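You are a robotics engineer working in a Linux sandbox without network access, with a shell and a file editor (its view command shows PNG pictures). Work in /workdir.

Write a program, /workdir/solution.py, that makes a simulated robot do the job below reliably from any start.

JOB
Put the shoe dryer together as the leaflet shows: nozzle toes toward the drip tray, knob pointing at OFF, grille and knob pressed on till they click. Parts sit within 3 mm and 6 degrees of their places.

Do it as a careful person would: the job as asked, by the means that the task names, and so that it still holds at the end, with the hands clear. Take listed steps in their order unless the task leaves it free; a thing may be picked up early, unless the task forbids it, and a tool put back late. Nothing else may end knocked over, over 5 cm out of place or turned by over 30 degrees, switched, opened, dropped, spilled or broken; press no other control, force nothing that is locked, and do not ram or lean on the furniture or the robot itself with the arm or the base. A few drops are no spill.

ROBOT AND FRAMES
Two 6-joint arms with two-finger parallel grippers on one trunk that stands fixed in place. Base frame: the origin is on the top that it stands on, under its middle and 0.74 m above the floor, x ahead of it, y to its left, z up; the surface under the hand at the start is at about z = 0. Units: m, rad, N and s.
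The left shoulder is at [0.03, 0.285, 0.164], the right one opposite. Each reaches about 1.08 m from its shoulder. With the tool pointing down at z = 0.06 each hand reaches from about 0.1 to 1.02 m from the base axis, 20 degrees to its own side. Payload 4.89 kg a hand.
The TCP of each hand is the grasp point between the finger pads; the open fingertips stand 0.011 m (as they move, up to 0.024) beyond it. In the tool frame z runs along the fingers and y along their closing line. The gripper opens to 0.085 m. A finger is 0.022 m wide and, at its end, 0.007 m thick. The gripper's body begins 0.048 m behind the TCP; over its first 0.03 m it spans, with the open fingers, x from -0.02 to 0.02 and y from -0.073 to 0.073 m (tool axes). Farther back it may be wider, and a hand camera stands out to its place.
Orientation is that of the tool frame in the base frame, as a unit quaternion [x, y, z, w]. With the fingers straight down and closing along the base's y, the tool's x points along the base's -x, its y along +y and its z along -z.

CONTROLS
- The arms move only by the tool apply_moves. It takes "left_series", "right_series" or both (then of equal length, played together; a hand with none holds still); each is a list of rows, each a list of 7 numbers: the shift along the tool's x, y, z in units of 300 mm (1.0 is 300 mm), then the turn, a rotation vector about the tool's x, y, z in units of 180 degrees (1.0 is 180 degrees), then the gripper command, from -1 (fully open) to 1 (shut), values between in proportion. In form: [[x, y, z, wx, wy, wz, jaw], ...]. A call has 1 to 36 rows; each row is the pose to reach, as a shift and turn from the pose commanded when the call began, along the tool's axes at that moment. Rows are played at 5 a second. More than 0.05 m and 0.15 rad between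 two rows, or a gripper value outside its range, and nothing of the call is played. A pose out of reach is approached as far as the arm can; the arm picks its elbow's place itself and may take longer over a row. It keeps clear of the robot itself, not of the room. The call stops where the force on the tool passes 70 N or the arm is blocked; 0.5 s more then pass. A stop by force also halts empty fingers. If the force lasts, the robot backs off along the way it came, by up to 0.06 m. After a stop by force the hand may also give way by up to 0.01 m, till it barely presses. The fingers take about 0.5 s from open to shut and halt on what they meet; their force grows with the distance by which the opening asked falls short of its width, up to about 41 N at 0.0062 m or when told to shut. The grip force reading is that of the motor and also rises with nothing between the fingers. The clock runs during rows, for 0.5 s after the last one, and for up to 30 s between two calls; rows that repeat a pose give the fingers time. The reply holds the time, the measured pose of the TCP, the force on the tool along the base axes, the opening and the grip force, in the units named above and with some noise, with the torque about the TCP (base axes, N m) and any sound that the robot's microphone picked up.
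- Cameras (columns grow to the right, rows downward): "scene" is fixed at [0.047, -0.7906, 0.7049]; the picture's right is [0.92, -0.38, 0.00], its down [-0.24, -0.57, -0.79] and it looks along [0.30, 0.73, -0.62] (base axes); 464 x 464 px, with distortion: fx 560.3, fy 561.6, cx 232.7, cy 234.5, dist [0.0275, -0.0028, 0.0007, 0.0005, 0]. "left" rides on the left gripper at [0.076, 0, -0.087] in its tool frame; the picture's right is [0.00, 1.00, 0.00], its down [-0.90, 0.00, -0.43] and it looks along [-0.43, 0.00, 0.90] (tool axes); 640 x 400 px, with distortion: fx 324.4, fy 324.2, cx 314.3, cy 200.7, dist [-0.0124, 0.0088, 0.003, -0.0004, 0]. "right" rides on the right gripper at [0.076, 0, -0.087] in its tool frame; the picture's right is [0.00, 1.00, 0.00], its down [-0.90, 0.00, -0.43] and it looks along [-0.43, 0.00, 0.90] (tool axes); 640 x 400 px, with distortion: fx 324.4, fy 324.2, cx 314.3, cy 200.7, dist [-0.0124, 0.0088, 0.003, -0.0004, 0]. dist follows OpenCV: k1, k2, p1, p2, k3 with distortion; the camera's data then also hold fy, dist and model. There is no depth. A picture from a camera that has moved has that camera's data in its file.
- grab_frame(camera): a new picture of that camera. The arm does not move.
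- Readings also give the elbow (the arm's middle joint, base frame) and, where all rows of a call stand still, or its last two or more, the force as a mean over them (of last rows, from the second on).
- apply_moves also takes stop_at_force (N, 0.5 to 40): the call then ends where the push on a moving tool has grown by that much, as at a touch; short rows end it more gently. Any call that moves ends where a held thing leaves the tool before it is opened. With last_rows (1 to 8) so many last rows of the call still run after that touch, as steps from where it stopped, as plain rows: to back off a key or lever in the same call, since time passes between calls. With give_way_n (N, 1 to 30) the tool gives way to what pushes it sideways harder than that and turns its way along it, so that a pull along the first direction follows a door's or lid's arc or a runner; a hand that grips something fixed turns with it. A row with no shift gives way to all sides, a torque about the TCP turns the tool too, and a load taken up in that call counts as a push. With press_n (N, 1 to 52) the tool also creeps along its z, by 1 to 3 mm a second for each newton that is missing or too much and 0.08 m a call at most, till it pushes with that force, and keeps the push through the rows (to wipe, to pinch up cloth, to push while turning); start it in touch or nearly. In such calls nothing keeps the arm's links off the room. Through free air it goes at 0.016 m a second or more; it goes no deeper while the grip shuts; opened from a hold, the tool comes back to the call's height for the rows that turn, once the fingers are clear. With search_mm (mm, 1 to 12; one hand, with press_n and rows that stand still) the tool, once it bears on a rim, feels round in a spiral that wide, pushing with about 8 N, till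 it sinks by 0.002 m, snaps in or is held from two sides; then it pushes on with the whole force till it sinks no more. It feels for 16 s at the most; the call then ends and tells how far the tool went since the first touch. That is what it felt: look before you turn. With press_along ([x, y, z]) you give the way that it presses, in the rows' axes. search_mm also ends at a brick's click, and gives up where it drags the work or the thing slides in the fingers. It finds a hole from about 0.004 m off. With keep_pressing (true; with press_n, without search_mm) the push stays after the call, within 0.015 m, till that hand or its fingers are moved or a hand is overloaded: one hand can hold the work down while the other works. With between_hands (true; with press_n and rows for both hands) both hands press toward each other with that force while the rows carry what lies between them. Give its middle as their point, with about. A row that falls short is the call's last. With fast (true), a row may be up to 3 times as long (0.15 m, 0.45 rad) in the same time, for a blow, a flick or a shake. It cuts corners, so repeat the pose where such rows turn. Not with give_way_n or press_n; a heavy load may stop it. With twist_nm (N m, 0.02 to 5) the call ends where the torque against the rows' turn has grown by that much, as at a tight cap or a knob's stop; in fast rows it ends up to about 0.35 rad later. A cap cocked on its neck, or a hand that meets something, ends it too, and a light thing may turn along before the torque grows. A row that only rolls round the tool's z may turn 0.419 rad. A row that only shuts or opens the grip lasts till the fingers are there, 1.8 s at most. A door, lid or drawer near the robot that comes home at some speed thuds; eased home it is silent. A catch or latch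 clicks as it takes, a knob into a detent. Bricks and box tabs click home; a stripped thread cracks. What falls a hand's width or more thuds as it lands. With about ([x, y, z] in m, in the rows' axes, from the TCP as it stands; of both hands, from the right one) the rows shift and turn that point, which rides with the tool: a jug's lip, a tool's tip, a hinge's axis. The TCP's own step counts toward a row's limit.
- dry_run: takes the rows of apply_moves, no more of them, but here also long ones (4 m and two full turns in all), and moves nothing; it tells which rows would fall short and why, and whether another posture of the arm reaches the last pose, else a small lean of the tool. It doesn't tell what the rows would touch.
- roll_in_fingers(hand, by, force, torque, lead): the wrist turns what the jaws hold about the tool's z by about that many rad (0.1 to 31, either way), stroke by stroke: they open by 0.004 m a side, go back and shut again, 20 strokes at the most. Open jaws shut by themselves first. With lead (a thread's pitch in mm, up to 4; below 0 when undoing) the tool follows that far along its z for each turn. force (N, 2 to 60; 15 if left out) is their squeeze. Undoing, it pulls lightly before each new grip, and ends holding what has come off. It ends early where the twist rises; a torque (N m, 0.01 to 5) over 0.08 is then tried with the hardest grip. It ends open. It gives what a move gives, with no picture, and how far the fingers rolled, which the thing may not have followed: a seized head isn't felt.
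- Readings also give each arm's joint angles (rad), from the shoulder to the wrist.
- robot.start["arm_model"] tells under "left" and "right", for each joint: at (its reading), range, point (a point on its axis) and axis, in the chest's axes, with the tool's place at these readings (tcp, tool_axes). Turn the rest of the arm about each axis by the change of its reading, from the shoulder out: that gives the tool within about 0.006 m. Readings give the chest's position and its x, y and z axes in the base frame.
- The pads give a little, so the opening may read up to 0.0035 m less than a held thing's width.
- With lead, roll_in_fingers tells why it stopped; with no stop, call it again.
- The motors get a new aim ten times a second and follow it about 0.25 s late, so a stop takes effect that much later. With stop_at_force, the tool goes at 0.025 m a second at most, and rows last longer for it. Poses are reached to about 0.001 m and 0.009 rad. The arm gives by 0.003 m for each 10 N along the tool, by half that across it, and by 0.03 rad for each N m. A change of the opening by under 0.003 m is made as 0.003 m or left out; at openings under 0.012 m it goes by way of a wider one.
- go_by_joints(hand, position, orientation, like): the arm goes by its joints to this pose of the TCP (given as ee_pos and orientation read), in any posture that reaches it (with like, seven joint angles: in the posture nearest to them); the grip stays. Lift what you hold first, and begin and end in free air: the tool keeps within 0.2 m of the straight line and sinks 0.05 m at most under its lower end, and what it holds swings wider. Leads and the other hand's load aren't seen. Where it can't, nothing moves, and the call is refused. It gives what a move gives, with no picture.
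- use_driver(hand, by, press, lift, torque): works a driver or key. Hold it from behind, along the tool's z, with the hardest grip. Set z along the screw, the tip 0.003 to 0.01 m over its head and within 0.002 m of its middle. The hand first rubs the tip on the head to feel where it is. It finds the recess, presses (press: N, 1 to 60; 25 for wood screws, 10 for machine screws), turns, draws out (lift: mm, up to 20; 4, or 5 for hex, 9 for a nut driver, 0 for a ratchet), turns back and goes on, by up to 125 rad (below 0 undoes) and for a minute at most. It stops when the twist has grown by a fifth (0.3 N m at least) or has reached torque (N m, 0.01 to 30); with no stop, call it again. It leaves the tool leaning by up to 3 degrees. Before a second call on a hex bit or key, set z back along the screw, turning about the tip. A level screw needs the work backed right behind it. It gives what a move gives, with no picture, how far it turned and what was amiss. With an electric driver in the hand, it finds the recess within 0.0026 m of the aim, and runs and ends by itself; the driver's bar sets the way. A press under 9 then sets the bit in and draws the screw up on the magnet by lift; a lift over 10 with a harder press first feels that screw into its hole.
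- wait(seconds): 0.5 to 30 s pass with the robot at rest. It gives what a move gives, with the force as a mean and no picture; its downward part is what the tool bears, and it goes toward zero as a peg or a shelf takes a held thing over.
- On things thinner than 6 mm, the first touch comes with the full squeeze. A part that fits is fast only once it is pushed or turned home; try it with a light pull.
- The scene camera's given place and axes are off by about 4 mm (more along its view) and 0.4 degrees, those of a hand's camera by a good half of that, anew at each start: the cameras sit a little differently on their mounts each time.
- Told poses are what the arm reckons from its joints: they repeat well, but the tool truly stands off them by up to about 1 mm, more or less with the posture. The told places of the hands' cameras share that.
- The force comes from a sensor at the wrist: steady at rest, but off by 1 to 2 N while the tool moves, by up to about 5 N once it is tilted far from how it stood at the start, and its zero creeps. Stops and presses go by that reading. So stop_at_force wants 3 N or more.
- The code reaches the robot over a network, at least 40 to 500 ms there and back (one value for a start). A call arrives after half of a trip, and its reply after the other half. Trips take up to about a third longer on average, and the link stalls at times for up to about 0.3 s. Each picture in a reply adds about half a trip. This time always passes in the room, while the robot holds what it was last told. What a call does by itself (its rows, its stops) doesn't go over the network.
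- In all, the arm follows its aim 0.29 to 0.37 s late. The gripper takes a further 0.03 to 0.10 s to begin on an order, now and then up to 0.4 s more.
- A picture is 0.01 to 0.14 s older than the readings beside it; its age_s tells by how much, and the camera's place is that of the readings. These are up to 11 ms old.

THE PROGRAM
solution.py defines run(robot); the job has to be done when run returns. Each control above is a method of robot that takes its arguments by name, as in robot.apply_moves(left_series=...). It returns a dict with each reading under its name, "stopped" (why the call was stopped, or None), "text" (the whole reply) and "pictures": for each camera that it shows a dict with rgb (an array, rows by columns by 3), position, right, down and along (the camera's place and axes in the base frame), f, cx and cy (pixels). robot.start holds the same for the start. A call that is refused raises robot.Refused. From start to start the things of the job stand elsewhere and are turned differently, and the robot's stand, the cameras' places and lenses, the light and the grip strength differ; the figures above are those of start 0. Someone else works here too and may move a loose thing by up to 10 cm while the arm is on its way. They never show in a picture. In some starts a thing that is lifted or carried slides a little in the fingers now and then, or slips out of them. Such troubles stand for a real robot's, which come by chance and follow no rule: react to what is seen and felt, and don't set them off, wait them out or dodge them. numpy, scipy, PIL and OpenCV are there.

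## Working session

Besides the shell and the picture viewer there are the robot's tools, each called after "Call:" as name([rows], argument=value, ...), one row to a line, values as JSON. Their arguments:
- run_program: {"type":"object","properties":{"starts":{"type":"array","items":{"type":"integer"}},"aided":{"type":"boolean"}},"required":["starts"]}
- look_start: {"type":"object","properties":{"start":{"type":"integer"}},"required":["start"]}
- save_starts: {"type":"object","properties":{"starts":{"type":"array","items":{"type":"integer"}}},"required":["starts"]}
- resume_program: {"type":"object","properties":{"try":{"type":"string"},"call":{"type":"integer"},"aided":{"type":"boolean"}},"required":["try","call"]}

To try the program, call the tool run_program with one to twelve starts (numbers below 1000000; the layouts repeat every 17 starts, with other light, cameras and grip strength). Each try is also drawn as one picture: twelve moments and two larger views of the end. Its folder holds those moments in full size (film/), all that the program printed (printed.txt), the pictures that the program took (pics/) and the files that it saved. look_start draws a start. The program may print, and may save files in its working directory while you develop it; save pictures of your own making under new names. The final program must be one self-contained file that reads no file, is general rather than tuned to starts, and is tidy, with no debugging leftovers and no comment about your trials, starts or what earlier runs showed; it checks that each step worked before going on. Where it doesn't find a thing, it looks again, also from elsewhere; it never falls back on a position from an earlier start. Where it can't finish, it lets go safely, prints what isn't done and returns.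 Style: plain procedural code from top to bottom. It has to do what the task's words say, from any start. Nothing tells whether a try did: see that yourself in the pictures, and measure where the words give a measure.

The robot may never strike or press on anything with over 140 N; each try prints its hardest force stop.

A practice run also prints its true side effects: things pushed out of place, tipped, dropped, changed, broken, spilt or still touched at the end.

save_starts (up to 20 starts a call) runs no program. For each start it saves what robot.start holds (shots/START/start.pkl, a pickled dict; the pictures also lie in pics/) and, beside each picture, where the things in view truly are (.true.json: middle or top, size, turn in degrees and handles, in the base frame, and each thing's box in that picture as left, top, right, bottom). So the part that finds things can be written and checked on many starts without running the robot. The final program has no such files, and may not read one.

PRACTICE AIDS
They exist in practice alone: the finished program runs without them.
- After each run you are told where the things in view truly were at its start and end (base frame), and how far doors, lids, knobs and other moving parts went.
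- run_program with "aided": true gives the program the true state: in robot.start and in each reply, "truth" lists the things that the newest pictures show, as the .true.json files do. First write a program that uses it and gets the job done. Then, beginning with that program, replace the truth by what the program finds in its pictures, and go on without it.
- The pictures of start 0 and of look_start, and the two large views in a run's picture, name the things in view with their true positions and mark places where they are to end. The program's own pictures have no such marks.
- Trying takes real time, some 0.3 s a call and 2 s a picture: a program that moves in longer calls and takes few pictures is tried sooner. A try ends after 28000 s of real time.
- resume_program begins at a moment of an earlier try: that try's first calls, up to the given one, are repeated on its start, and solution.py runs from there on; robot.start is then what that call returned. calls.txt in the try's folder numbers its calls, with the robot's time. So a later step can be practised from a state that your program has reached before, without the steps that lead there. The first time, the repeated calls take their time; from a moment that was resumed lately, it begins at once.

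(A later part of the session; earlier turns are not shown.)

```bash
cd /workdir; cat dev/p2*.py dev/p3*.py
```

```text
# ---------------------------------------------------------------- shape models

TONES = {"dark": (-0.33, -0.33, -0.33), "light": (0.33, 0.33, 0.33), "pale": (-0.6, 0.0, 1.0),
         "slate": (-1.4, 0.0, 0.9), "blue": (-0.7, 0.0, 0.7), "red": (0.7, -0.7, 0.0), "green": (-1.1, 0.8, -0.05), "any": (0.0, 0.0, 0.0)}


def ring(half_x, half_y, z, rounding=0.0, x=0.0, y=0.0, facets=4):
    """A rounded rectangle, counterclockwise seen from above."""
    points = []
    for corner, (sx, sy) in enumerate(((1, 1), (-1, 1), (-1, -1), (1, -1))):
        for angle in np.linspace(0, np.pi / 2, facets + 1 if rounding else 1) + corner * np.pi / 2:
            points.append((x + sx * (half_x - rounding) + rounding * np.cos(angle),
                           y + sy * (half_y - rounding) + rounding * np.sin(angle), z))
    return np.array(points)


def circle(radius, z, x=0.0, y=0.0, facets=36):
    angles = np.arange(facets) * 2 * np.pi / facets
    return np.c_[x + radius * np.cos(angles), y + radius * np.sin(angles), np.full(facets, z)]


def prism(lower, top, tone, creases=False):
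    return lower, np.c_[lower[:, :2], np.full(len(lower), top)], tone, creases


def build_model(solids, marks=()):
    """Solids are convex (lower ring, upper ring, tone, whether the upper rim shows as a crease).

    Marks are (ring, tone) on upward faces. The model lists their edges, each with the normals
    of the two faces that meet in it, and the planes that bound each solid.
    """
    edges, hulls = [], []
    for index, (lower, upper, tone, creases) in enumerate(solids):
        lower_next, upper_next = np.roll(lower, -1, 0), np.roll(upper, -1, 0)
        sides = unit(np.cross(upper_next - lower, upper - lower_next))
        caps = unit(np.array([-np.cross(lower, lower_next).sum(0), np.cross(upper, upper_next).sum(0)]))
        normals = np.r_[sides, caps]
        hulls.append(np.c_[normals, (np.r_[lower, upper] @ normals.T).max(0)])
        for k in range(len(lower)):
            edges += [(lower[k], lower_next[k], sides[k], caps[0], TONES[tone], (index, 0, 0)),
                      (upper[k], upper_next[k], sides[k], caps[1], TONES[tone], (index, creases, 0)),
                      (lower[k], upper[k], sides[k], sides[k - 1], TONES[tone], (index, 0, 0))]
    for points, tone in marks:
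        for a, b in zip(points, np.roll(points, -1, 0)):
            edges.append((a, b, unit(np.cross(b - a, UP)), UP, TONES[tone], (-1, 0, 1)))
    model = dict(zip(("from", "to", "side", "cap", "tone", "role"), np.array(edges, float).transpose(1, 0, 2)))
    width = max(len(hull) for hull in hulls)
    model["hulls"] = np.array([np.r_[hull, np.repeat(hull[:1], width - len(hull), 0)] for hull in hulls])
    model["solid tones"] = np.array([TONES[solid[2]] for solid in solids])
    model["rings"] = [np.r_[solid[0], solid[1]] for solid in solids]
    model["corners"] = np.concatenate(model["rings"])
    model["middle"] = (model["corners"].min(0) + model["corners"].max(0)) / 2
    model["half"] = np.ptp(model["corners"], axis=0) / 2
    return model


def pierce(model, eye, points):
    """Where the rays from the eye (at 0) to the points (at 1) enter each solid; inf where they miss it."""
    hulls = model["hulls"]
    slope = np.tensordot(points - eye, hulls[..., :3], (1, 2))
    slope[np.abs(slope) < 1e-12] = 1e-12
    reach = (hulls[..., 3] - hulls[..., :3] @ eye) / slope
    enter = np.where(slope < 0, reach, 0).max(-1)
    return np.where(enter < np.where(slope > 0, reach, np.inf).min(-1), enter, np.inf)


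def outline(model, eye, spacing):
    """Points on the model's edges that show from the eye: place, direction, outward way, tone and edge number."""
    ray = eye - (model["from"] + model["to"]) / 2
    side, cap = (model["side"] * ray).sum(1) > 0, (model["cap"] * ray).sum(1) > 0
    owner, crease, mark = model["role"].T
    chosen = np.flatnonzero(np.where(mark > 0, cap, (side != cap) | (side & cap & (crease > 0))))
    ends = np.cumsum(np.linalg.norm(model["to"][chosen] - model["from"][chosen], axis=1))
    stations = np.arange(spacing / 2, ends[-1], spacing)
    slot = np.searchsorted(ends, stations)
    edge = chosen[slot]
    direction = unit(model["to"][edge] - model["from"][edge])
    points = model["to"][edge] - direction * (ends[slot] - stations)[:, None]
    across = unit(np.cross(direction, points - eye))
    outward = model["side"][edge] + model["cap"][edge] * (side != cap)[edge, None] * (mark[edge, None] == 0)
    outward = across * np.sign((across * outward).sum(1))[:, None]
    enter = pierce(model, eye, points + 0.0005 * outward)
    rim = ((side != cap) & (mark == 0))[edge]
    alike = (model["tone"][edge, None] == model["solid tones"]).all(-1) & rim[:, None]
    foreign = owner[edge, None] != np.arange(len(model["hulls"]))
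    keep = ~(foreign & ((enter < 0.99) | (alike & np.isfinite(enter)))).any(1)
    tones = model["tone"][edge] * (rim | (mark[edge] > 0))[:, None]
    return points[keep], direction[keep], outward[keep], tones[keep], edge[keep]


# ---------------------------------------------------------------- pictures

def camera_pose(view):
    return view["tool"] @ state["mount"][view["hand"]]


def project(view, points, camera=None):
    """Pixels and depths of points."""
    camera = camera_pose(view) if camera is None else camera
    local = (points - camera[:3, 3]) @ camera[:3, :3]
    depth = local[..., 2]
    x, y = np.moveaxis(np.clip(local[..., :2] / np.maximum(depth, 1e-3)[..., None], -3, 3), -1, 0)
    k1, k2, p1, p2, k3 = view["dist"]
    r2 = np.minimum(x * x + y * y, 2.0)
    gain = 1 + r2 * (k1 + r2 * (k2 + r2 * k3))
    u = x * gain + 2 * p1 * x * y + p2 * (r2 + 2 * x * x)
    v = y * gain + p1 * (r2 + 2 * y * y) + 2 * p2 * x * y
    return np.stack([u * view["f"] + view["cx"], v * view["fy"] + view["cy"]], -1), depth


def sample(image, pixels):
    """The image's values at a two-dimensional array of pixel places."""
    return cv2.remap(image, pixels.astype(np.float32), None, cv2.INTER_LINEAR, borderMode=cv2.BORDER_REPLICATE)


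def in_sight(view, points, others=()):
    """Which points lie in the picture with neither the robot nor one of the other things in front of them."""
    pixels, depth = project(view, points)
    rows, columns = view["cover"].shape
    u, v = np.moveaxis(np.round(pixels).astype(int), -1, 0)
    clear = (u > 3) & (v > 3) & (u < columns - 4) & (v < rows - 4) & (depth > 0.02)
    clear &= depth < view["cover"][np.clip(v, 0, rows - 1), np.clip(u, 0, columns - 1)]
    clear[clear] = ~hidden(camera_pose(view)[:3, 3], points[clear], [*others, *view["load"]])
    return clear


def hidden(eye, points, others):
    """Which points have one of the things between them and the eye."""
    covered = np.zeros(len(points), bool)
    rays = unit(points - eye)
    for thing in others:
        model, back = MODELS[thing["kind"]], inverse(thing["pose"])
        towards = carry(thing["pose"], model["middle"]) - eye
        near = np.flatnonzero(towards @ towards - (rays @ towards) ** 2 < model["half"] @ model["half"])
        if len(near):
            covered[near] |= (pierce(model, carry(back, eye), carry(back, points[near])) < 0.99).any(1)
    return covered


def finger_shapes(opening):
    """Corner points of convex pieces that cover the fingers, in the tool frame."""
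    half, tip = opening / 2, tip_reach(opening)
    pieces = []
    for side in (1, -1):
        for wide, inner, outer, back, front in ((0.0115, 0.0, 0.008, 0.04, 0.0), (0.01, 0.006, 0.016, 0.05, 0.006),
                                                (0.015, 0.004, 0.036, 0.06, 0.036), (0.021, -0.004, 0.045, 0.075, 0.043)):
            pieces.append(np.array([(x, side * (half + y), tip - z)
                                    for x in (-wide, wide) for y in (inner, outer) for z in (back, front)]))
    return pieces


def make_view(hand, picture):
    """A picture with its camera's data, the tool's pose and the depth at which the robot covers each pixel."""
    told = shift(*picture["position"])
    told[:3, :3] = Rotation.from_matrix(np.array([picture[k] for k in ("right", "down", "along")]).T).as_matrix()
    if hand not in state["told mount"]:
        state["told mount"][hand] = state["mount"][hand] = inverse(tool_now(hand)) @ told
    view = {key: picture[key] for key in ("f", "fy", "cx", "cy", "dist")}
    view.update(hand=hand, tool=tool_now(hand), opening=opening_now(hand), load=[])
    view["tool"][:3, :3] = told[:3, :3] @ state["told mount"][hand][:3, :3].T
    view["image"] = cv2.GaussianBlur(np.asarray(picture["rgb"], np.float32), (0, 0), 0.6)
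    cover = np.full(view["image"].shape[:2], np.inf, np.float32)
    mast = [(-0.27 * z, 0, 0.1 + z, 0.026) for z in np.arange(0, 0.8, 0.025)]
    mast += [(x, 0, 0.103, 0.03) for x in np.arange(-0.1, 0.07, 0.02)] + [(0, 0, z, 0.053) for z in (0.015, 0.06)]
    feet = [(0.06, y, z, 0.066 if z else 0.076) for y in (0.42, -0.42) for z in np.arange(7) * 0.03]
    balls = np.r_[mast, feet, whole_arm(hand)[:WRIST_BALLS.start], whole_arm(OTHER[hand])]
    shell = unit(np.array([(x, y, z) for x in (-1, 0, 1) for y in (-1, 0, 1) for z in (-1, 0, 1) if x or y or z]))
    pixels, depths = project(view, balls[:, None, :3] + 1.05 * balls[:, 3:, None] * shell)
    for k in np.argsort(-depths.mean(1)):
        if depths[k].min() > 0.02:
            cv2.fillConvexPoly(cover, cv2.convexHull(pixels[k].astype(np.int32)), float(depths[k].min()))
    for piece in finger_shapes(view["opening"]):
        pixels, depths = project(view, carry(view["tool"], piece))
        shape = cv2.fillConvexPoly(np.zeros(cover.shape, np.uint8), cv2.convexHull(np.round(pixels).astype(np.int32)), 1)
        shape = cv2.dilate(shape, np.ones((7, 7) if hand in state["calibrated"] else (25, 25), np.uint8)) > 0
        cover[shape] = np.minimum(cover[shape], depths.min())
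    view["cover"] = cover
    return view


def take_view(hand):
    view = make_view(hand, state["robot"].grab_frame(camera=hand)["pictures"][hand])
    held = state["held"].get(hand)
    if held:
        view["load"] = [{"kind": held["kind"], "pose": view["tool"] @ held["in hand"]}]
    return view


# ---------------------------------------------------------------- fitting models to edges

def edge_profiles(view, model, pose, others, span):
    """For each visible edge point, how well an edge of the right tone shows at each offset across it."""
    camera = camera_pose(view)
    eye = carry(inverse(pose), camera[:3, 3])
    distance = np.linalg.norm(eye - model["middle"])
    spacing = max(2.5 * distance / view["f"], np.linalg.norm(model["half"]) / 45)
    local, direction, outward, tones, edge = outline(model, eye, spacing)
    points = carry(pose, local)
    keep = np.ones(len(points), bool) if others is None else in_sight(view, points, others)
    found = {"all": len(points), "points": points[keep], "local": local[keep], "edge": edge[keep]}
    if keep.sum() < 6:
        return None
    points, tones = points[keep], tones[keep]
    pixels, depth = project(view, points)
    tangent = unit(project(view, points + 1e-4 * direction[keep] @ pose[:3, :3].T)[0] - pixels)
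    normal = tangent[:, ::-1] * [1, -1]
    away = project(view, points + 1e-4 * outward[keep] @ pose[:3, :3].T)[0] - pixels
    normal *= np.where((normal * away).sum(1) < 0, -1, 1)[:, None]
    offsets = np.arange(-span - 2, span + 2.1, 0.5)
    line = pixels[:, None] + offsets[:, None] * normal[:, None]
    colours = sum(sample(view["image"], line + k * tangent[:, None]) for k in (-1.2, 0, 1.2)) / 3
    steep = np.linalg.norm(colours[:, 5:-3] - colours[:, 3:-5], axis=-1)
    logs = np.log(colours + 8)
    tone = np.einsum("nsc,nc->ns", logs[:, :-8] - logs[:, 8:], tones)
    tone = np.where(tones.any(1)[:, None], tone, 0.5 * np.linalg.norm(logs[:, :-8] - logs[:, 8:], axis=-1))
    before, here, after = steep[:, :-2], steep[:, 1:-1], steep[:, 2:]
    peak = (here > before) & (here >= after)
    found["offsets"] = offsets[5:-5] + 0.25 * (before - after) / np.minimum(before - 2 * here + after, -1e-6) * peak
    found["sharp"] = peak * np.clip(here / 4 - 0.4, 0, 1)
    toned = np.clip(tone[:, 1:-1] / 0.12 - 0.25, 0, 1)
    found["merit"] = found["sharp"] * toned * np.sqrt(here / (here.max(1, keepdims=True) + 1e-6))
    scaled = (pixels - [view["cx"], view["cy"]]) / view["f"]
    pull = np.c_[normal, -(normal * scaled).sum(1)] @ camera[:3, :3].T * (view["f"] / depth)[:, None]
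    found.update(pixels=pixels, normal=normal, slope=np.c_[pull, np.cross(points - pose[:3, 3], pull)])
    return found


def fit_model(views, model, pose, spread, others=(), spans=(7, 4, 3), anchor=None):
    """Moves the model onto the edges in the views.

    spread is how far (shifts and turns, base axes) the pose may be from the anchor, by default the
    given pose. The result has the pose, the share of the visible edge points that lie on an edge
    (support), the share of the points that are visible (seen), and the pose's information matrix.
    """
    anchor = pose if anchor is None else anchor
    prior = np.diag(1 / np.square(spread)) if np.ndim(spread) == 1 else np.linalg.inv(spread)
    result = {"pose": pose, "support": 0.0, "seen": 0.0, "information": np.zeros((6, 6)), "each": [None] * len(views)}
    for span in spans:
        profiles = [edge_profiles(view, model, pose, others, span) for view in views]
        used = [found for found in profiles if found]
        if not used:
            return result
        offsets, merit, slope = (np.concatenate([found[key] for found in used]) for key in ("offsets", "merit", "slope"))
        rows, step, lag = np.arange(len(slope)), np.zeros(6), difference(pose, anchor)
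        for width in np.geomspace(0.6 * span, max(0.6, 0.15 * span), 7):
            miss = offsets - (slope @ step)[:, None]
            best = np.argmax(merit / (1 + (miss / width) ** 2), 1)
            miss = miss[rows, best]
            weight = merit[rows, best] / (1 + (miss / width) ** 2) ** 2
            information = slope.T @ (slope * weight[:, None]) / max(width, 0.8) ** 2
            pull = slope.T @ (weight * miss) / max(width, 0.8) ** 2
            step += np.linalg.solve(information + prior, pull - prior @ (lag + step))
        pose = nudged(pose, step)
    good = (np.abs(miss) < 1.3) & (merit[rows, best] > 0.25)
    cuts = np.cumsum([len(found["slope"]) for found in used])[:-1]
    for found, hits, place, share in zip(used, *(np.split(x, cuts) for x in (good, offsets[rows, best], weight))):
        found.update(good=hits, place=place, weight=share)
    result.update(pose=pose, support=good.mean(), information=information, each=profiles,
                  seen=max(len(found["slope"]) / found["all"] for found in used))
    return result


# ---------------------------------------------------------------- the things

def slanted_ring(back, front, half_x, rounding):
    """A cross-section of the nozzle between a point (y, z) on its back and one on its front."""
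    (y, z), (dy, dz) = np.add(back, front) / 2, np.subtract(back, front)
    half_y = np.hypot(dy, dz) / 2
    section = ring(half_x, half_y, 0, min(rounding, half_y - 1e-4), facets=3)
    return carry(shift(0, y, z) @ turn("x", np.degrees(np.arctan2(dz, dy))), section)


NOZZLE_RINGS = [ring(0.018, 0.026, z, 0.0097, facets=3) for z in (0, 0.024)] + [
    slanted_ring(row[:2], row[2:4], *row[4:]) for row in 0.001 * np.array([
        (20.75, 44.35, -25.1, 41.8, 19.6, 11.4), (12.0, 65.0, -28.85, 55.6, 20.2, 13.3),
        (-2.1, 82.1, -32.5, 67.3, 20.8, 12.1), (-17.6, 93.1, -40.2, 74.9, 19.4, 10.9),
        (-33.25, 97.9, -46.55, 79.7, 18.2, 9.0), (-42.9, 98.1, -51.1, 84.2, 14.5, 7.2),
        (-50.0, 96.5, -54.2, 87.25, 9.75, 4.6)])]
NOZZLE_SOLIDS = [(lower, upper, "blue", False) for lower, upper in zip(NOZZLE_RINGS, NOZZLE_RINGS[1:])]

LEAFLET_FACE = shift(0, -0.0964, 0.0065) @ turn("x", 60) @ shift(y=0.1495)

MODELS = {
    "leaflet": build_model([(*(carry(LEAFLET_FACE, ring(0.2097, 0.1495, z)) for z in (-0.005, 0)), "light", False)]),
    "leaflet foot": build_model([prism(ring(0.2097, 0.02, 0, y=-0.077), 0.005, "light")]),
    "body": build_model(
        [prism(ring(0.1598, 0.0598, 0.0045, 0.0118), 0.0594, "pale"), prism(ring(0.148, 0.0325, 0.002, y=-0.0875), 0.0244, "pale")]
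        + [prism(ring(0.0145, 0.0225, 0.06, 0.0062, x=x), 0.077, "dark") for x in (0.12, -0.12)],
        [(ring(0.00736, 0.0354, 0.0595, x=-0.07), "dark"), (circle(0.0359, 0.0595), "dark")]),
    "filter": build_model([prism(ring(0.00695, 0.0347, 0), 0.0535, "green", True)]),
    "wheel": build_model([prism(circle(0.032, 0), 0.0029, "red"), prism(circle(0.008, 0.0029, facets=20), 0.0266, "any", True)]),
    "knob": build_model([prism(circle(0.0153, 0, facets=28), 0.0182, "dark")], [(ring(0.0016, 0.007, 0.0197, y=0.008), "light")]),
    "grille": build_model(
        [prism(circle(0.035, 0), 0.005, "dark"), prism(circle(0.0409, 0.005), 0.0097, "dark"),
         prism(circle(0.0091, 0.0097, facets=20), 0.023, "any")], [(circle(0.0328, 0.0098), "any")]),
    "tray": build_model([(ring(0.1297, 0.0223, 0, 0.005), ring(0.13, 0.0223, 0.0208, 0.005), "blue", False)]),
    "tube": build_model(
        [prism(ring(0.018, 0.026, 0, 0.0099), 0.075, "slate", True), prism(ring(0.01465, 0.0226, 0.075, 0.0062), 0.0908, "slate"),
         (ring(0.01465, 0.0226, 0.0908, 0.0062), ring(0.0124, 0.0202, 0.095, 0.0041), "slate", False)],
        [(ring(0.01185, 0.0199, 0.0951, 0.0036), "dark")]),
    "nozzle": build_model(NOZZLE_SOLIDS),
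}

# From as near as the fingers, the nozzle's vents show too.
NEAR_MODELS = dict(MODELS, nozzle=build_model(NOZZLE_SOLIDS, [
    (carry(shift(0, y, z) @ turn("x", -slope), ring(0.0102, 0.0011, 0)), "dark") for y, z, slope in (
        (0.0152, 0.0574, 65), (0.0095, 0.0681, 55), (0.0022, 0.0768, 48), (-0.0058, 0.0848, 38), (-0.0153, 0.0912, 28), (-0.025, 0.0956, 18))]))

POINTER = build_model([prism(ring(0.0016, 0.007, 0.0196, y=0.008), 0.0197, "light")])

# For each kind: its colour class, the turn after which it looks the same (0 if it is round),
# and the directions in its own frame that point up when it rests on the table, upright first.
KINDS = {
    "body": ("grey", 360, [(0, 0, 1)]),
    "leaflet": ("not table", 360, [(0, 0, 1)]),
    "leaflet foot": ("not table", 360, [(0, 0, 1)]),
    "tray": ("blue", 180, [(0, 0, 1), (0, 1, 0)]),
    "nozzle": ("blue", 360, [(0, 0, 1), (1, 0, 0.03), (-1, 0, 0.03), (0, 0.952, 0.306), (0, -0.695, -0.72), (0, -0.92, -0.39)]),
    "wheel": ("red", 0, [(0, 0, 1)]),
    "filter": ("green", 180, [(0, 0, 1), (1, 0, 0), (0, 1, 0)]),
    "grille": ("dark", 0, [(0, 0, 1)]),
    "tube": ("dark", 180, [(0, 0, 1), (1, 0, 0), (0, 1, 0), (0, 0, -1)]),
    "knob": ("dark", 0, [(0, 0, 1), (1, 0, 0)]),
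}


def resting(kind, up):
    """The pose of a thing that rests on the table with its middle over the origin."""
    pose = np.eye(4)
    pose[:3, :3] = Rotation.align_vectors([UP], [unit(np.array(up, float))])[0].as_matrix()
    corners = carry(pose, MODELS[kind]["corners"])
    return shift(*-(corners.min(0) + corners.max(0))[:2] / 2, 0 if up[2] == 1 else -corners[:, 2].min()) @ pose


def model_distance(kind, pose, points):
    """About how far the points lie outside the thing; below zero inside it."""
    hulls = MODELS[kind]["hulls"]
    local = carry(inverse(pose), points)
    return np.min([(local @ hull[:, :3].T - hull[:, 3]).max(-1) for hull in hulls], 0)


def middle(thing):
    return carry(thing["pose"], MODELS[thing["kind"]]["middle"])


def is_upright(pose):
    return pose[2, 2] > 0.98
```

```bash
cd /workdir; cat dev/p4*.py
```

```text
# ---------------------------------------------------------------- finding things

CELL = 0.005
LAYERS = np.array([0.003, 0.009, 0.018, 0.034, 0.052, 0.072, 0.09])
VOXELS = np.stack(np.meshgrid(LAYERS, np.arange(-0.08, 0.8, CELL), np.arange(-0.7, 0.72, CELL), indexing="ij"), -1)[..., [1, 2, 0]]
COLOURS = ("grey", "dark", "blue", "red", "green", "not table")
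STANDING = (0.006, 0.006, 1e-6, 1e-6, 1e-6, 0.2)
TOPPLED = (0.006, 0.006, 0.0003, 0.01, 0.01, 0.2)


def ramp(values, low, high):
    return np.clip((values - low) / (high - low), 0, 1)


def colour_classes(view):
    """How well each pixel fits each colour class, judged against the colour of the table top."""
    if "classes" not in view:
        logs = np.log(view["image"] + 8)
        tints = logs @ np.array([[1 / 3, -1, -0.5], [1 / 3, 0, 1], [1 / 3, 1, -0.5]], np.float32)
        ground = VOXELS[0, 8:118:2, 45:245:2].reshape(-1, 3)
        ground = ground[in_sight(view, ground)]
        if len(ground) > 200 or view["hand"] not in state["table tint"]:
            top = sample(tints, project(view, ground)[0][None])[0]
            top = top[np.abs(top[:, 2] - np.median(top[:, 2])) < 0.06]
            state["table tint"][view["hand"]] = np.median(top[top[:, 1] < np.percentile(top[:, 1], 20) + 0.06], 0)
        bright, blue, green = np.moveaxis(tints - state["table tint"][view["hand"]], -1, 0)
        plain = ramp(blue, 0.55, 0.45) * ramp(np.abs(green), 0.17, 0.11)
        grey = plain * np.maximum(ramp(blue, 0.06, 0.13), ramp(bright, -0.65, -0.95))
        dark = grey * ramp(bright, 0.05, -0.25)
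        view["classes"] = np.stack([
            grey, dark, ramp(blue, 0.42, 0.58), ramp(green, -0.13, -0.22) * ramp(blue, 0.1, -0.1),
            np.maximum(ramp(green, 0.08, 0.2), 0.15 * dark), 1 - plain + grey], -1).astype(np.float16)
    return view["classes"]


def colours_at(views, points, others=()):
    """The mean fit to each colour class of the pixels on which the points show, and in how many views they show."""
    total, count = np.zeros((len(points), len(COLOURS)), np.float32), np.zeros(len(points), np.float32)
    for view in views:
        seen = np.flatnonzero(in_sight(view, points, others))
        u, v = np.round(project(view, points[seen])[0]).astype(int).T
        total[seen] += colour_classes(view)[v, u]
        count[seen] += 1
    return total / (count[:, None] + 0.2), count


def measure_table(views, others):
    """Sets the limits of the work space at the dark gaps along the table's edges, where these show."""
    for name, way, first, margin in (("left wall", (0, 1), 0.48, 0.003), ("far wall", (1, 0), 0.6, 0.003),
                                     ("right edge", (0, -1), 0.42, 0.0)):
        across = np.arange(first, first + 0.3, 0.002)
        along = np.arange(-0.1, 0.68, 0.01) if way[1] else np.arange(-0.5, 0.55, 0.01)
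        points = across[:, None, None] * np.r_[way, 0] + along[:, None] * np.abs(np.r_[way[::-1], 0])
        drops, seen = 0, 0
        for view in views:
            shown = in_sight(view, points.reshape(-1, 3), others).reshape(points.shape[:2])
            shown = shown[:-3] & shown[3:]
            light = np.log(sample(view["image"], project(view, points)[0]).mean(-1) + 8)
            drops, seen = drops + (shown * np.clip(light[:-3] - light[3:], -0.6, 0.6)).sum(1), seen + shown.sum(1)
        drops = drops / (seen + 15)
        if drops.max() > 0.15:
            state[name] = across[np.argmax(drops > 0.75 * drops.max())] + 0.003 + margin


def colour_votes(views, others):
    """For each colour class, its share in the views of each voxel over the table."""
    x, y = VOXELS[..., 0], VOXELS[..., 1]
    inside = (x < state["far wall"]) & (y < state["left wall"]) & (y > -state["right edge"])
    votes = np.zeros(inside.shape + (len(COLOURS) + 1,), np.float32)
    colours, count = colours_at(views, VOXELS[inside], others)
    votes[inside] = np.c_[colours, 0.3 + 0.7 * (count > 0)]
    return {name: np.ascontiguousarray(votes[..., k]) for k, name in enumerate(COLOURS + ("seen",))}


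def likely_poses(votes, kind, up):
    """(score, pose) wherever the thing's colour fills its shape and ends around it."""
    colour, period, _ = KINDS[kind]
    rest = resting(kind, up)
    size = np.linalg.norm(MODELS[kind]["half"])
    cells = np.arange(-int(size / CELL) - 4, int(size / CELL) + 5) * CELL
    points = np.stack(np.meshgrid(LAYERS, cells, cells, indexing="ij"), -1)[..., [1, 2, 0]]
    yaws = np.arange(0, (period if abs(up[2]) == 1 else 360) or 1, 6 if size > 0.1 else 15)
    scores = []
    for yaw in yaws:
        distance = model_distance(kind, turn("z", yaw) @ rest, points)
        inside = distance < 0.001
        around = (distance > 0.005) & (distance < 0.017) & inside.any((1, 2))[:, None, None]
        around = np.float32(0.6 * around / around.sum())
        pairs = [*zip(votes[colour], np.float32(inside / inside.sum()) - around), (votes["seen"][0], around.sum(0))]
        scores.append(sum(cv2.filter2D(layer, -1, kernel, borderType=cv2.BORDER_CONSTANT)
                          for layer, kernel in pairs if kernel.any()) - 0.6)
    scores = np.array(scores)
    peaks = (scores == maximum_filter(scores, (3, 7, 7), mode="wrap")) & (scores > 0.15)
    return [(scores[k, i, j], shift(*VOXELS[0, i, j, :2]) @ turn("z", yaws[k]) @ rest) for k, i, j in np.argwhere(peaks)]


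def aim_pointer(views, pose, others):
    """The knob's pose, turned about its axis so that its pointer lies along the light line on its top."""
    angles = np.arange(0, 360, 4)
    line = [(0, y, 0.0197) for y in (0.005, 0.008, 0.011)]
    points = np.array([carry(pose @ turn("z", angle), line) for angle in angles])
    light = np.zeros(len(angles))
    for view in views:
        if in_sight(view, points.reshape(-1, 3), others).all():
            values = np.log(sample(view["image"], project(view, points)[0]).mean(-1) + 8).mean(1)
            light += (values - np.median(values)) / np.linalg.norm(camera_pose(view)[:3, 3] - pose[:3, 3]) ** 2
    pose = pose @ turn("z", angles[np.argmax(light)])
    fit = fit_model(views, POINTER, pose, (0.001, 0.001, 1e-6, 1e-6, 1e-6, 0.2), others, (5, 3, 3))
    return pose @ turn("z", heading(inverse(pose) @ fit["pose"]) * (fit["support"] > 0.7))


def fit_thing(views, kind, pose, others, spans=(10, 6, 3), spread=None):
    """Fits a thing near the pose; the result's worth also counts whether the thing's colour fills its outline."""
    model = MODELS[kind]
    spread = spread or (TOPPLED if kind == "nozzle" and not is_upright(pose) else STANDING)
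    views = [view for view in views if in_sight(view, carry(pose, model["corners"][::3])).any()]
    fit = fit_model(views, model, pose, spread, others, spans)
    if kind == "knob" and is_upright(pose):
        fit = fit_model(views, model, aim_pointer(views, fit["pose"], others), (*spread[:5], 1e-6), others, (3, 3))
    core = np.concatenate([0.8 * corners[::2] + 0.2 * corners.mean(0) for corners in model["rings"]])
    colours, count = colours_at(views, carry(fit["pose"], core), others)
    filled = colours[:, COLOURS.index(KINDS[kind][0])] @ count / max(count.sum(), 1)
    fit["worth"] = fit["support"] * ramp(filled, 0.08, 0.25) * ramp(fit["seen"], 0.15, 0.55)
    return fit


def overlaps(thing, things):
    core = np.concatenate([0.6 * corners[::2] + 0.4 * corners.mean(0) for corners in MODELS[thing["kind"]]["rings"]])
    core = np.r_[carry(thing["pose"], core), [middle(thing)]]
    return (any(model_distance(other["kind"], other["pose"], core).min() < -0.001 for other in things)
            or any(block_distance(fixture, core).min() < -0.008 for fixture in FIXTURES))


def best_fit(views, kind, pose, others, thorough):
    """The best of several fits that start at and around the pose."""
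    best = fit_thing(views, kind, pose, others)
    if thorough or 0.2 < best["worth"] < 0.7:
        steps = (0, -0.014, 0.014) if thorough else (0,)
        yaws = ((0, -0.45, 0.45, -0.9, 0.9) if thorough else (0, -0.45, 0.45)) if KINDS[kind][1] or not is_upright(pose) else (0,)
        starts = [nudged(pose, np.array([x, y, 0, 0, 0, yaw])) for x in steps for y in steps for yaw in yaws]
        best = max([best] + [fit_thing(views, kind, start, others, (16, 10, 6, 3)) for start in starts], key=lambda fit: fit["worth"])
    if 0.2 < best["worth"] < 0.85:
        starts = [shift(x, y) @ best["pose"] for x, y in ((0.006, 0), (-0.006, 0), (0, 0.006), (0, -0.006))]
        best = max([best] + [fit_thing(views, kind, start, others, (6, 4, 3)) for start in starts], key=lambda fit: fit["worth"])
    return {"kind": kind, "pose": best["pose"], "worth": best["worth"]}


def detect(views, votes, kind, wanted, known, least):
    """Up to the wanted number of things of a kind, besides the known things.

    Upright ones are tried first, then toppled ones, then the best hints once more and thoroughly.
    """
    found, fits, ups = [], [], KINDS[kind][2]
    hints = {up: likely_poses(votes, kind, up) for up in ups[:1]}
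    for tried, most, enough, thorough in ((ups[:1], 5 + 3 * wanted, max(least, 0.8), False),
                                          (ups[1:], 1 + 3 * wanted + 2 * len(ups), least, False), (ups, 1 + wanted, least, True)):
        hints.update({up: likely_poses(votes, kind, up) for up in tried if up not in hints})
        for _, pose in sorted((hint for up in tried for hint in hints[up]), key=lambda hint: -hint[0]):
            if most and len(found) < wanted and not overlaps({"kind": kind, "pose": pose}, known + found):
                most -= 1
                fits.append(best_fit(views, kind, pose, known + found, thorough))
                if fits[-1]["worth"] > 0.88 and not overlaps(fits[-1], known + found):
                    found.append(fits[-1])
        for fit in sorted(fits, key=lambda fit: -fit["worth"]):
            if len(found) < wanted and fit["worth"] > enough and not overlaps(fit, known + found):
                found.append(fit)
        if len(found) == wanted:
            break
    return found


def detect_leaflet(views, body, least):
    """The leaflet, if the views show it, found by the straight foot of its board."""
    hints = sorted(likely_poses(colour_votes(views, [body]), "leaflet foot", (0, 0, 1)), key=lambda hint: -hint[0])
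    fits = [fit_thing(views, "leaflet", pose @ shift(x), [body]) for _, pose in hints[:8] for x in np.arange(-0.04, 0.05, 0.02)]
    found = [{"kind": "leaflet", "pose": fit["pose"], "worth": fit["support"] * ramp(fit["seen"], 0.1, 0.25)} for fit in fits]
    return sorted((one for one in found if one["worth"] > least), key=lambda one: -one["worth"])[:1]


# ---------------------------------------------------------------- calibrating the hand cameras

PAD_FRAME = np.array([[0, 0, 1, 0], [0, -1, 0, 0], [1, 0, 0, 0], [0, 0, 0, 1.0]])
PADS = build_model([prism(ring(0.0171, 0.0025, 0.0112, x=-0.0094, y=y), 0.0113, "pale") for y in (0.0467, -0.0467)])


def fit_pads(views):
    """A view of the open fingers against a blurred background, and the pads' pose as it shows them."""
    still = dict(views[0], image=np.median([view["image"] for view in views], 0))
    starts = [still["tool"] @ shift(x, y, z) @ PAD_FRAME for x in (-0.003, 0, 0.003) for y in (-0.003, 0, 0.003)
              for z in (-0.003, 0, 0.003)]
    fits = [fit_model([still], PADS, start, [0.003] * 3 + [0.006] * 3, None, (8, 4, 3)) for start in starts]
    return still, max(fits, key=lambda fit: fit["support"])["pose"]


def calibrate(hand, views, body, others):
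    """Corrects the camera's place on the hand, from views of the body and of the open finger pads.

    Gives the body's pose as this camera now sees it, and how well the views agree with it.
    """
    still, pads = fit_pads(views)
    pads = inverse(camera_pose(still)) @ pads
    for spans in ((12, 7, 4, 3), (4, 3)):
        mount = state["mount"][hand]
        normal = np.diag(1 / np.square([0.003] * 3 + [0.005] * 3 + [0.01, 0.01, 0.03]))
        pull = -normal @ np.r_[difference(mount, state["told mount"][hand]), 0, 0, 0]
        sightings = [(view, body, fit_model([view], MODELS["body"], body, [0.004] * 3 + [0.015] * 3, others, spans),
                      [4e-4, 4e-4, 5e-4, 0.004, 0.004, 0.001]) for view in views]
        sightings.append((still, still["tool"] @ PAD_FRAME,
                          fit_model([still], PADS, camera_pose(still) @ pads, [0.003] * 3 + [0.006] * 3, None, (3, 3)),
                          [1e-4] * 3 + [0.008] * 3))
        for view, pose, fit, noise in sightings:
            if fit["support"] > 0.65 and fit["seen"] > 0.4:
                axes, lever = view["tool"][:3, :3], pose[:3, 3] - camera_pose(view)[:3, 3]
                slope = np.zeros((6, 9))
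                slope[:3, :3] = slope[3:, 3:6] = -axes
                slope[:3, 3:6] = -np.cross(axes.T, lever).T
                slope[[0, 1, 5], [6, 7, 8]] = view is not still
                weight = np.linalg.inv(np.linalg.inv(fit["information"] + np.eye(6)) + np.diag(np.square(noise)))
                normal += slope.T @ weight @ slope
                pull += slope.T @ weight @ difference(fit["pose"], pose)
        step = np.linalg.solve(normal, pull)
        state["mount"][hand] = nudged(mount, step[:6])
        body = nudged(body, np.array([step[6], step[7], 0, 0, 0, step[8]]))
    return body, fit_model(views, MODELS["body"], body, STANDING, others, (3,))["support"]
```

```bash
cd /workdir; cat dev/p5*.py
```

```text
# ---------------------------------------------------------------- planning grips

# Rounded prisms (x, y, half x, half y, low, high, rounding) that wrap each kind of thing.
BULK = {
    "body": [(0, 0, 0.16, 0.06, 0, 0.06, 0.012), (0, -0.086, 0.148, 0.034, 0, 0.025, 0),
             (0.12, 0, 0.015, 0.023, 0, 0.08, 0.006), (-0.12, 0, 0.015, 0.023, 0, 0.08, 0.006)],
    "leaflet": [(0, 0, 0.21, 0.097, 0, 0.012, 0), (0, 0.047, 0.21, 0.05, 0, 0.16, 0)],
    "filter": [(0, 0, 0.007, 0.035, 0, 0.054, 0)],
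    "wheel": [(0, 0, 0.032, 0.032, 0, 0.014, 0.032), (0, 0, 0.008, 0.008, 0.01, 0.027, 0.008)],
    "knob": [(0, 0, 0.016, 0.016, 0, 0.021, 0.016)],
    "grille": [(0, 0, 0.041, 0.041, 0, 0.01, 0.041), (0, 0, 0.009, 0.009, 0.006, 0.024, 0.009)],
    "tray": [(0, 0, 0.13, 0.0225, 0, 0.022, 0.003)],
    "tube": [(0, 0, 0.018, 0.026, 0, 0.095, 0.009)],
    "nozzle": [(0, -0.001, 0.02, 0.027, 0, 0.07, 0.009), (0, -0.024, 0.021, 0.03, 0.058, 0.099, 0.009)],
}
ACROSS, ALONG, ENDS = [(1, 0, 0), (-1, 0, 0)], [(0, 1, 0), (0, -1, 0)], [(0, 0, 1), (0, 0, -1)]
AROUND = [(np.cos(angle), np.sin(angle), 0) for angle in np.radians(np.arange(0, 360, 15))]

# Where the fingers can take a part: the point, the closing lines, the width there, how far the fingertips
# go past the point, how low they may go while the part stands, and how well the grip serves to fit the part.
PINCHES = {
    "filter": [((0, 0, 0.048), ACROSS, 0.014, 0.007, 0, 1), ((0, 0, 0.036), ACROSS, 0.014, 0.006, 0, 0),
               ((0, 0, 0.034), ALONG, 0.0695, 0.005, 0, 0), ((0, 0, 0.027), ENDS, 0.0535, 0.005, 0, 0)],
    "wheel": [((0, 0, 0.022), AROUND, 0.016, 0.006, 0.015, 1)],
    "knob": [((0, 0, 0.011), AROUND, 0.031, 0.007, 0, 1)],
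    "grille": [((0, 0, 0.019), AROUND, 0.018, 0.005, 0.012, 1)],
    "tray": [((x, y, 0.018), [(0, way, 0)], 0.003, 0.0055, 0.005, float(x != 0))
             for x, way in ((0.05, -1), (-0.05, 1), (0, 1), (0, -1)) for y in (0.021, -0.021)]
    + [((x, 0, 0.012), ALONG, 0.045, 0.006, 0, 0) for x in (0.05, 0, -0.05)],
    "tube": [((0, 0, 0.062), ACROSS, 0.036, 0.012, 0, 1), ((0, 0, 0.062), ALONG, 0.052, 0.012, 0, 0.5),
             ((0, 0, 0.045), ACROSS, 0.036, 0.008, 0, 0), ((0, 0, 0.045), ALONG, 0.052, 0.008, 0, 0)],
    "nozzle": [((0, -0.011, 0.064), ACROSS[:1], 0.041, 0.015, 0, 1), ((0, -0.011, 0.064), ACROSS[1:], 0.041, 0.015, 0, 0.1),
               ((0, 0, 0.02), ALONG, 0.052, 0.005, 0, 0)],
}
RISE = 0.12
COLUMN = np.array([0, 0.012, 0.03, 0.055, 0.085, RISE])
CLUTTER = block(shift(), 1.0, 1.0, -0.1, 0.098)
HOME = {hand: np.array([-0.2 if hand == "right" else 0.0, -0.12, 1.62, 1.94, np.pi / 2, 0.0]) for hand in HANDS}
PARKS = np.array([(pan, lift, elbow, lift + elbow + 0.8, np.pi / 2, 0) for pan in (-0.7, 0, 0.3, 0.65, 1.0)
                  for lift, elbow in ((-0.05, 1.2), (-0.4, 1.3), (0.3, 0.7))])


def blocks_of(thing, berth=0.002):
    blocks = [block(thing["pose"] @ shift(x, y), *size, berth) for x, y, *size in BULK[thing["kind"]]]
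    if thing["kind"] == "leaflet":
        blocks.append(block(thing["pose"] @ LEAFLET_FACE, 0.21, 0.15, -0.008, 0, 0, berth + 0.003))
    return blocks


def things_but(*left_out):
    """The things that stand about, without the given ones and those in a hand."""
    return [thing for thing in state["things"] if not any(thing is one for one in (*left_out, *state["held"].values()))]


def obstacles(*left_out):
    return [piece for thing in things_but(*left_out) for piece in blocks_of(thing)] + state["unknown"]


def part_balls(kind, pose):
    """Balls (x, y, z, radius) that fill a part at this pose."""
    balls = []
    for x, y, half_x, half_y, low, high, rounding in BULK[kind]:
        half = np.array([half_x, half_y, (high - low) / 2])
        radius = max(half.min(), 0.008)
        rows = [np.linspace(-1, 1, int(np.ceil(size / radius * 0.9))) * (size - radius) if size > radius * 1.12 else [0] for size in half]
        points = np.stack(np.meshgrid(*rows), -1).reshape(-1, 3) + [x, y, (low + high) / 2]
        points = points[block_distance(block(shift(x, y), half_x, half_y, -1, 1, rounding), points) < -0.5 * radius]
        balls.append(np.c_[carry(pose, points), np.full(len(points), 1.15 * radius)])
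    return np.concatenate(balls)


def load_balls(hand):
    part = state["held"].get(hand)
    return part_balls(part["kind"], part["in hand"]) if part else None


def grips_on(part, tilts):
    """The grips that the part offers as it lies, each with the tool's pose in the part's frame."""
    pose, grips = part["pose"], []
    for point, lines, width, depth, lowest, merit in PINCHES[part["kind"]]:
        site = carry(pose, point)
        floor = max(0.002, pose[2, 3] + lowest if is_upright(pose) else 0)
        for line in np.array(lines) @ pose[:3, :3].T:
            if abs(line[2]) > 0.25:
                continue
            frame = shift(*site)
            frame[:3, 2] = -pose[:3, 2] if is_upright(pose) else unit(line * line[2] - UP)
            frame[:3, :2] = np.c_[np.cross(line, frame[:3, 2]), line]
            for tilt in tilts:
                slant = np.radians(abs(tilt))
                reach = min(depth, (site[2] - floor - 0.011 * np.sin(slant)) / np.cos(slant))
                tool = frame @ turn("y", tilt) @ shift(z=reach - tip_reach(width))
                palm = hand_balls(width)
                palm = palm[palm[:, 3] > 0.012]
                if reach > -0.005 and (model_distance(part["kind"], pose, carry(tool, palm[:, :3])) > palm[:, 3] - 0.002).all():
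                    grips.append({"tool": inverse(pose) @ tool, "width": width, "tilt": tilt,
                                  "merit": merit * (tilt == 0 and is_upright(pose))})
    return grips


def column_joints(hand, tools, heights=COLUMN):
    """Joint angles for each tool pose at each of the heights above it."""
    lifted = np.array([shift(z=height) for height in heights]) @ np.reshape(tools, (-1, 1, 4, 4))
    return joints_for(hand, lifted).reshape(len(lifted), len(heights), 6)


def parks_for(hand):
    """The postures in which the arm can wait, with its balls in each."""
    parks = np.r_[HOME[hand][None], PARKS]
    parks = parks[clearance(hand, parks, obstacles() + [CLUTTER], FULL_OPEN) > 0.004]
    return [(joints, whole_arm(hand, joints)) for joints in parks]


def arm_gap(hand, joints, other_arm, loads=None):
    """For each row of joint angles, the gap that this arm and its load leave to the balls of the other arm."""
    tools, links = arm_shape(hand, joints)
    grip = hand_balls(FULL_OPEN)
    grip = grip[grip[:, 3] > 0.009]
    points = np.concatenate([links, grip[:, :3] @ np.swapaxes(tools[:, :3, :3], 1, 2) + tools[:, None, :3, 3]], 1)
    gaps = ball_distance(points, np.r_[LINK_RADII + 0.006, grip[:, 3] + 0.003], other_arm) - 0.021
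    return gaps if loads is None else np.minimum(gaps, ball_distance(loads[..., :3], loads[0, :, 3], other_arm) - 0.008)


def column_room(hand, tools, opening, blocks, kind, poses):
    """For each tool pose, the room that is left on the way straight up from it, the other arm making way.

    The hand lifts a part of the given kind from the pose that goes with that tool pose.
    """
    joints = column_joints(hand, tools)
    room = np.where(np.abs(np.diff(joints, axis=1)).max((1, 2)) < 0.5, 1.0, -1.0)
    for balked in state["balks"][hand]:
        room[np.abs((np.array(tools) - balked) * [1, 1, 1, 25]).max((1, 2)) < 0.5] = -1.0
    for level in range(len(COLUMN)):
        good = room > 0
        room[good] = np.minimum(room[good], clearance(hand, joints[good, level], blocks, opening))
    good = np.flatnonzero(room > 0)
    if len(good):
        rows, balls = joints[good][:, 1::2].reshape(-1, 6), part_balls(kind, np.eye(4))
        loads = np.array([np.c_[carry(poses[k], balls[:, :3]) + height * UP, balls[:, 3]] for k in good for height in COLUMN[1::2]])
        own = arm_shape(hand, rows)[1][:, SHOULDER_BALLS]
        own = np.concatenate([own, np.broadcast_to(LINK_RADII[SHOULDER_BALLS, None], own.shape[:2] + (1,))], 2)
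        own = (ball_distance(loads[..., :3], balls[:, 3], own) - 0.008).reshape(-1, 3).min(1)
        gaps = [arm_gap(hand, rows, parked, loads).reshape(-1, 3).min(1) for _, parked in parks_for(OTHER[hand])]
        room[good] = np.min([room[good], own, np.max(gaps, 0) - 0.004], 0)
    return room


def picks(hand, part, grips, blocks):
    """Those of the grips with which this hand can take the part, each with its opening and its score."""
    usable = []
    for width in {grip["width"] for grip in grips}:
        waiting = [grip for grip in grips if grip["width"] == width]
        for spare, cost in ((0.024, 0.0), (0.011, 0.006)):
            if waiting:
                opening = min(width + spare, FULL_OPEN)
                tools = [part["pose"] @ grip["tool"] for grip in waiting]
                room = column_room(hand, tools, opening, blocks, part["kind"], [part["pose"]] * len(tools))
                usable += [dict(grip, hand=hand, opening=opening, score=min(left, 0.012) - cost)
                           for grip, left in zip(waiting, room) if left > 0.001]
                waiting = [grip for grip, left in zip(waiting, room) if left <= 0.001]
    return usable


def turned_alike(kind, pose):
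    """The poses in which a part sits as it does in the given one."""
    period = 360 if kind == "knob" else KINDS[kind][1] or 30
    return [pose @ turn("z", angle) for angle in range(0, 360, period)]


def awkwardness(hand, tools):
    """A small cost for far reaches, reaches across and a twisted wrist."""
    joints = joints_for(hand, tools)
    return 0.001 * (np.abs(joints[:, 5]) + np.abs(joints[:, 0]) + 2 * np.abs(joints[:, 2] - 1.9))


def plan_fitting(part, seat):
    """The best way to take the part from above and bring it to its seat with the same grip, or None."""
    grips = [grip for grip in grips_on(part, [0]) if grip["merit"]]
    under = [state["body"]] + [thing for thing in state["things"] if thing.get("seat") is not None and thing["kind"] != "nozzle"
                               and np.linalg.norm(thing["pose"][:2, 3] - seat[:2, 3]) < 0.02]
    at_seat = np.linalg.norm(part["pose"][:2, 3] - seat[:2, 3]) < 0.006 and part["pose"][2, 3] > 0.008
    plans = []
    for hand in HANDS:
        usable = picks(hand, part, grips, obstacles(part, *under * int(at_seat)))
        options = [dict(grip, goal=goal) for grip in usable for goal in turned_alike(part["kind"], seat)
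                   if part["kind"] != "tray" or (inverse(seat) @ goal @ grip["tool"])[1, 3] < 0]
        for width in {option["width"] for option in options}:
            group = [option for option in options if option["width"] == width]
            ends = np.array([option["goal"] @ option["tool"] for option in group])
            _, first, same = np.unique(np.round(ends.reshape(-1, 16), 1) + 0, axis=0, return_index=True, return_inverse=True)
            room = column_room(hand, ends[first], width + 0.012, obstacles(part, *under), part["kind"],
                               [group[k]["goal"] for k in first])[same.ravel()]
            costs = awkwardness(hand, ends) + awkwardness(hand, [part["pose"] @ option["tool"] for option in group])
            plans += [dict(option, score=option["score"] + min(left, 0.015) + 0.012 * option["merit"] - cost)
                      for option, left, cost in zip(group, room, costs) if left > 0.001]
    return max(plans, key=lambda plan: plan["score"], default=None)


def free_spots(part):
    """Places on the table with room around them, the best first, each with its distance from the nearest thing."""
    grid = np.mgrid[0.12:state["far wall"] - 0.1:0.03, 0.08 - state["right edge"]:state["left wall"] - 0.1:0.03]
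    spots = np.c_[grid.reshape(2, -1).T, np.zeros(grid[0].size)]
    room = np.min([block_distance(piece, spots + [0, 0, z]) for piece in FIXTURES + obstacles(part) for z in (0.005, 0.06)], 0)
    size = np.linalg.norm(MODELS[part["kind"]]["half"][:2])
    from_arms = np.linalg.norm(np.abs(spots[:, :2]) - ARM_ROOT[:2], axis=1)
    scores = np.minimum(room, size + 0.05) + 0.3 * np.minimum(from_arms, 0.32) - 0.06 * np.linalg.norm(spots - middle(part), axis=1)
    chosen = []
    for k in np.argsort(-scores):
        if room[k] > min(size, 0.04) + 0.008 and all(np.linalg.norm(spots[k] - spot) > 0.05 for spot in chosen):
            chosen.append(spots[k])
    return chosen[:14]


def new_rests(part, grip, ups):
    """The rests, about the origin, into which the part can be turned with this grip."""
    rests = []
    for up in ups:
        for same in turned_alike(part["kind"], np.eye(4)) if abs(up[2]) < 1 else [np.eye(4)]:
            rest = resting(part["kind"], up) @ same
            tool = rest @ grip["tool"]
            if abs(tool[2, 1]) < 0.1 and tool[2, 2] < -0.25:
                rests.append(rest)
    return rests


def plan_setting_down(part, options, helps):
    """A free spot for the part, by one of the options (grips, each with a rest), such that helps() accepts its pose there."""
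    blocks, balls = obstacles(part), part_balls(part["kind"], np.eye(4))
    for spot in free_spots(part) if options else ():
        plans = []
        for option in options:
            goals = np.array([shift(*spot) @ turn("z", yaw) @ option["rest"] for yaw in range(0, 360, 30)])
            points = np.array([carry(goal, balls[:, :3]) for goal in goals])
            x, y = points[..., 0], points[..., 1]
            gaps = [x + 0.04, state["far wall"] - x, state["left wall"] - y, state["right edge"] + y]
            gaps = (np.min(gaps + [block_distance(piece, points) for piece in FIXTURES + blocks], 0) - balls[:, 3]).min(1)
            goals, gaps = goals[gaps > 0.008], gaps[gaps > 0.008]
            if len(goals):
                tools, opening = goals @ option["tool"], min(option["width"] + 0.016, FULL_OPEN)
                room = column_room(option["hand"], tools, opening, blocks, part["kind"], goals)
                plans += [dict(option, goal=goal, score=option["score"] + min(left, 0.012) + 0.3 * min(gap, 0.03) - cost)
                          for goal, left, gap, cost in zip(goals, room, gaps, awkwardness(option["hand"], tools)) if left > 0.001]
        for plan in sorted(plans, key=lambda plan: -plan["score"])[:9:3]:
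            if helps(plan["goal"]):
                return plan
    return None


def plan_move(part, ups, helps):
    """A way to take the part and set it down in one of these rests, such that helps() accepts its new pose."""
    grips, options = grips_on(part, (0, 15, -15, 30, -30, 45, -45, 55, -55, 64, -64, 72, -72)), []
    for hand in HANDS:
        found = []
        for grip in picks(hand, part, grips, obstacles(part)):
            off_centre = np.linalg.norm(grip["tool"][:2, 3]) * (part["kind"] == "tray")
            for rest in new_rests(part, grip, ups):
                slant = max(np.arccos(np.clip(-(pose @ grip["tool"])[2, 2], -1, 1)) for pose in (part["pose"], rest))
                found.append(dict(grip, rest=rest, score=grip["score"] - 0.012 * slant ** 3 - 0.03 * off_centre))
        options += sorted(found, key=lambda option: -option["score"])[:5]
    return plan_setting_down(part, options, helps)


def with_pose(part, pose, question):
    """The answer to the question, asked as if the part stood at this pose."""
    now, part["pose"] = part["pose"], pose
    try:
        return question()
    finally:
        part["pose"] = now


def plan_help(part, seat):
    """A part, and a move for it, after which the given part is easier to fit; or None."""
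    ups = KINDS[part["kind"]][2]

    def stand_up():
        plan = plan_move(part, ups[:1], lambda pose: with_pose(part, pose, lambda: plan_fitting(part, seat)))
        for lean in np.radians([10, 20]) if -0.9 < part["pose"][2, 2] < -0.2 else ():
            plan = plan or plan_move(part, [(*unit(part["pose"][2, :2]) * np.sin(lean), np.cos(lean))], lambda pose: True)
        return plan

    plan = stand_up()
    if not plan and not is_upright(part["pose"]):
        plan = plan_move(part, ups[1:], lambda pose: with_pose(part, pose, stand_up))
    if plan:
        return part, plan
    loose = [thing for thing in things_but(part) if thing["kind"] in PINCHES and thing.get("seat") is None]
    gaps = [min(block_distance(piece, middle(part)) for piece in blocks_of(thing)) for thing in loose]
    for k in np.argsort(gaps)[:3]:
        near = loose[k]
        plan = plan_move(near, KINDS[near["kind"]][2][:1], lambda pose: np.linalg.norm(pose[:2, 3] - middle(part)[:2]) > 0.17)
        if gaps[k] < 0.14 and plan:
            return near, plan
    return None
```

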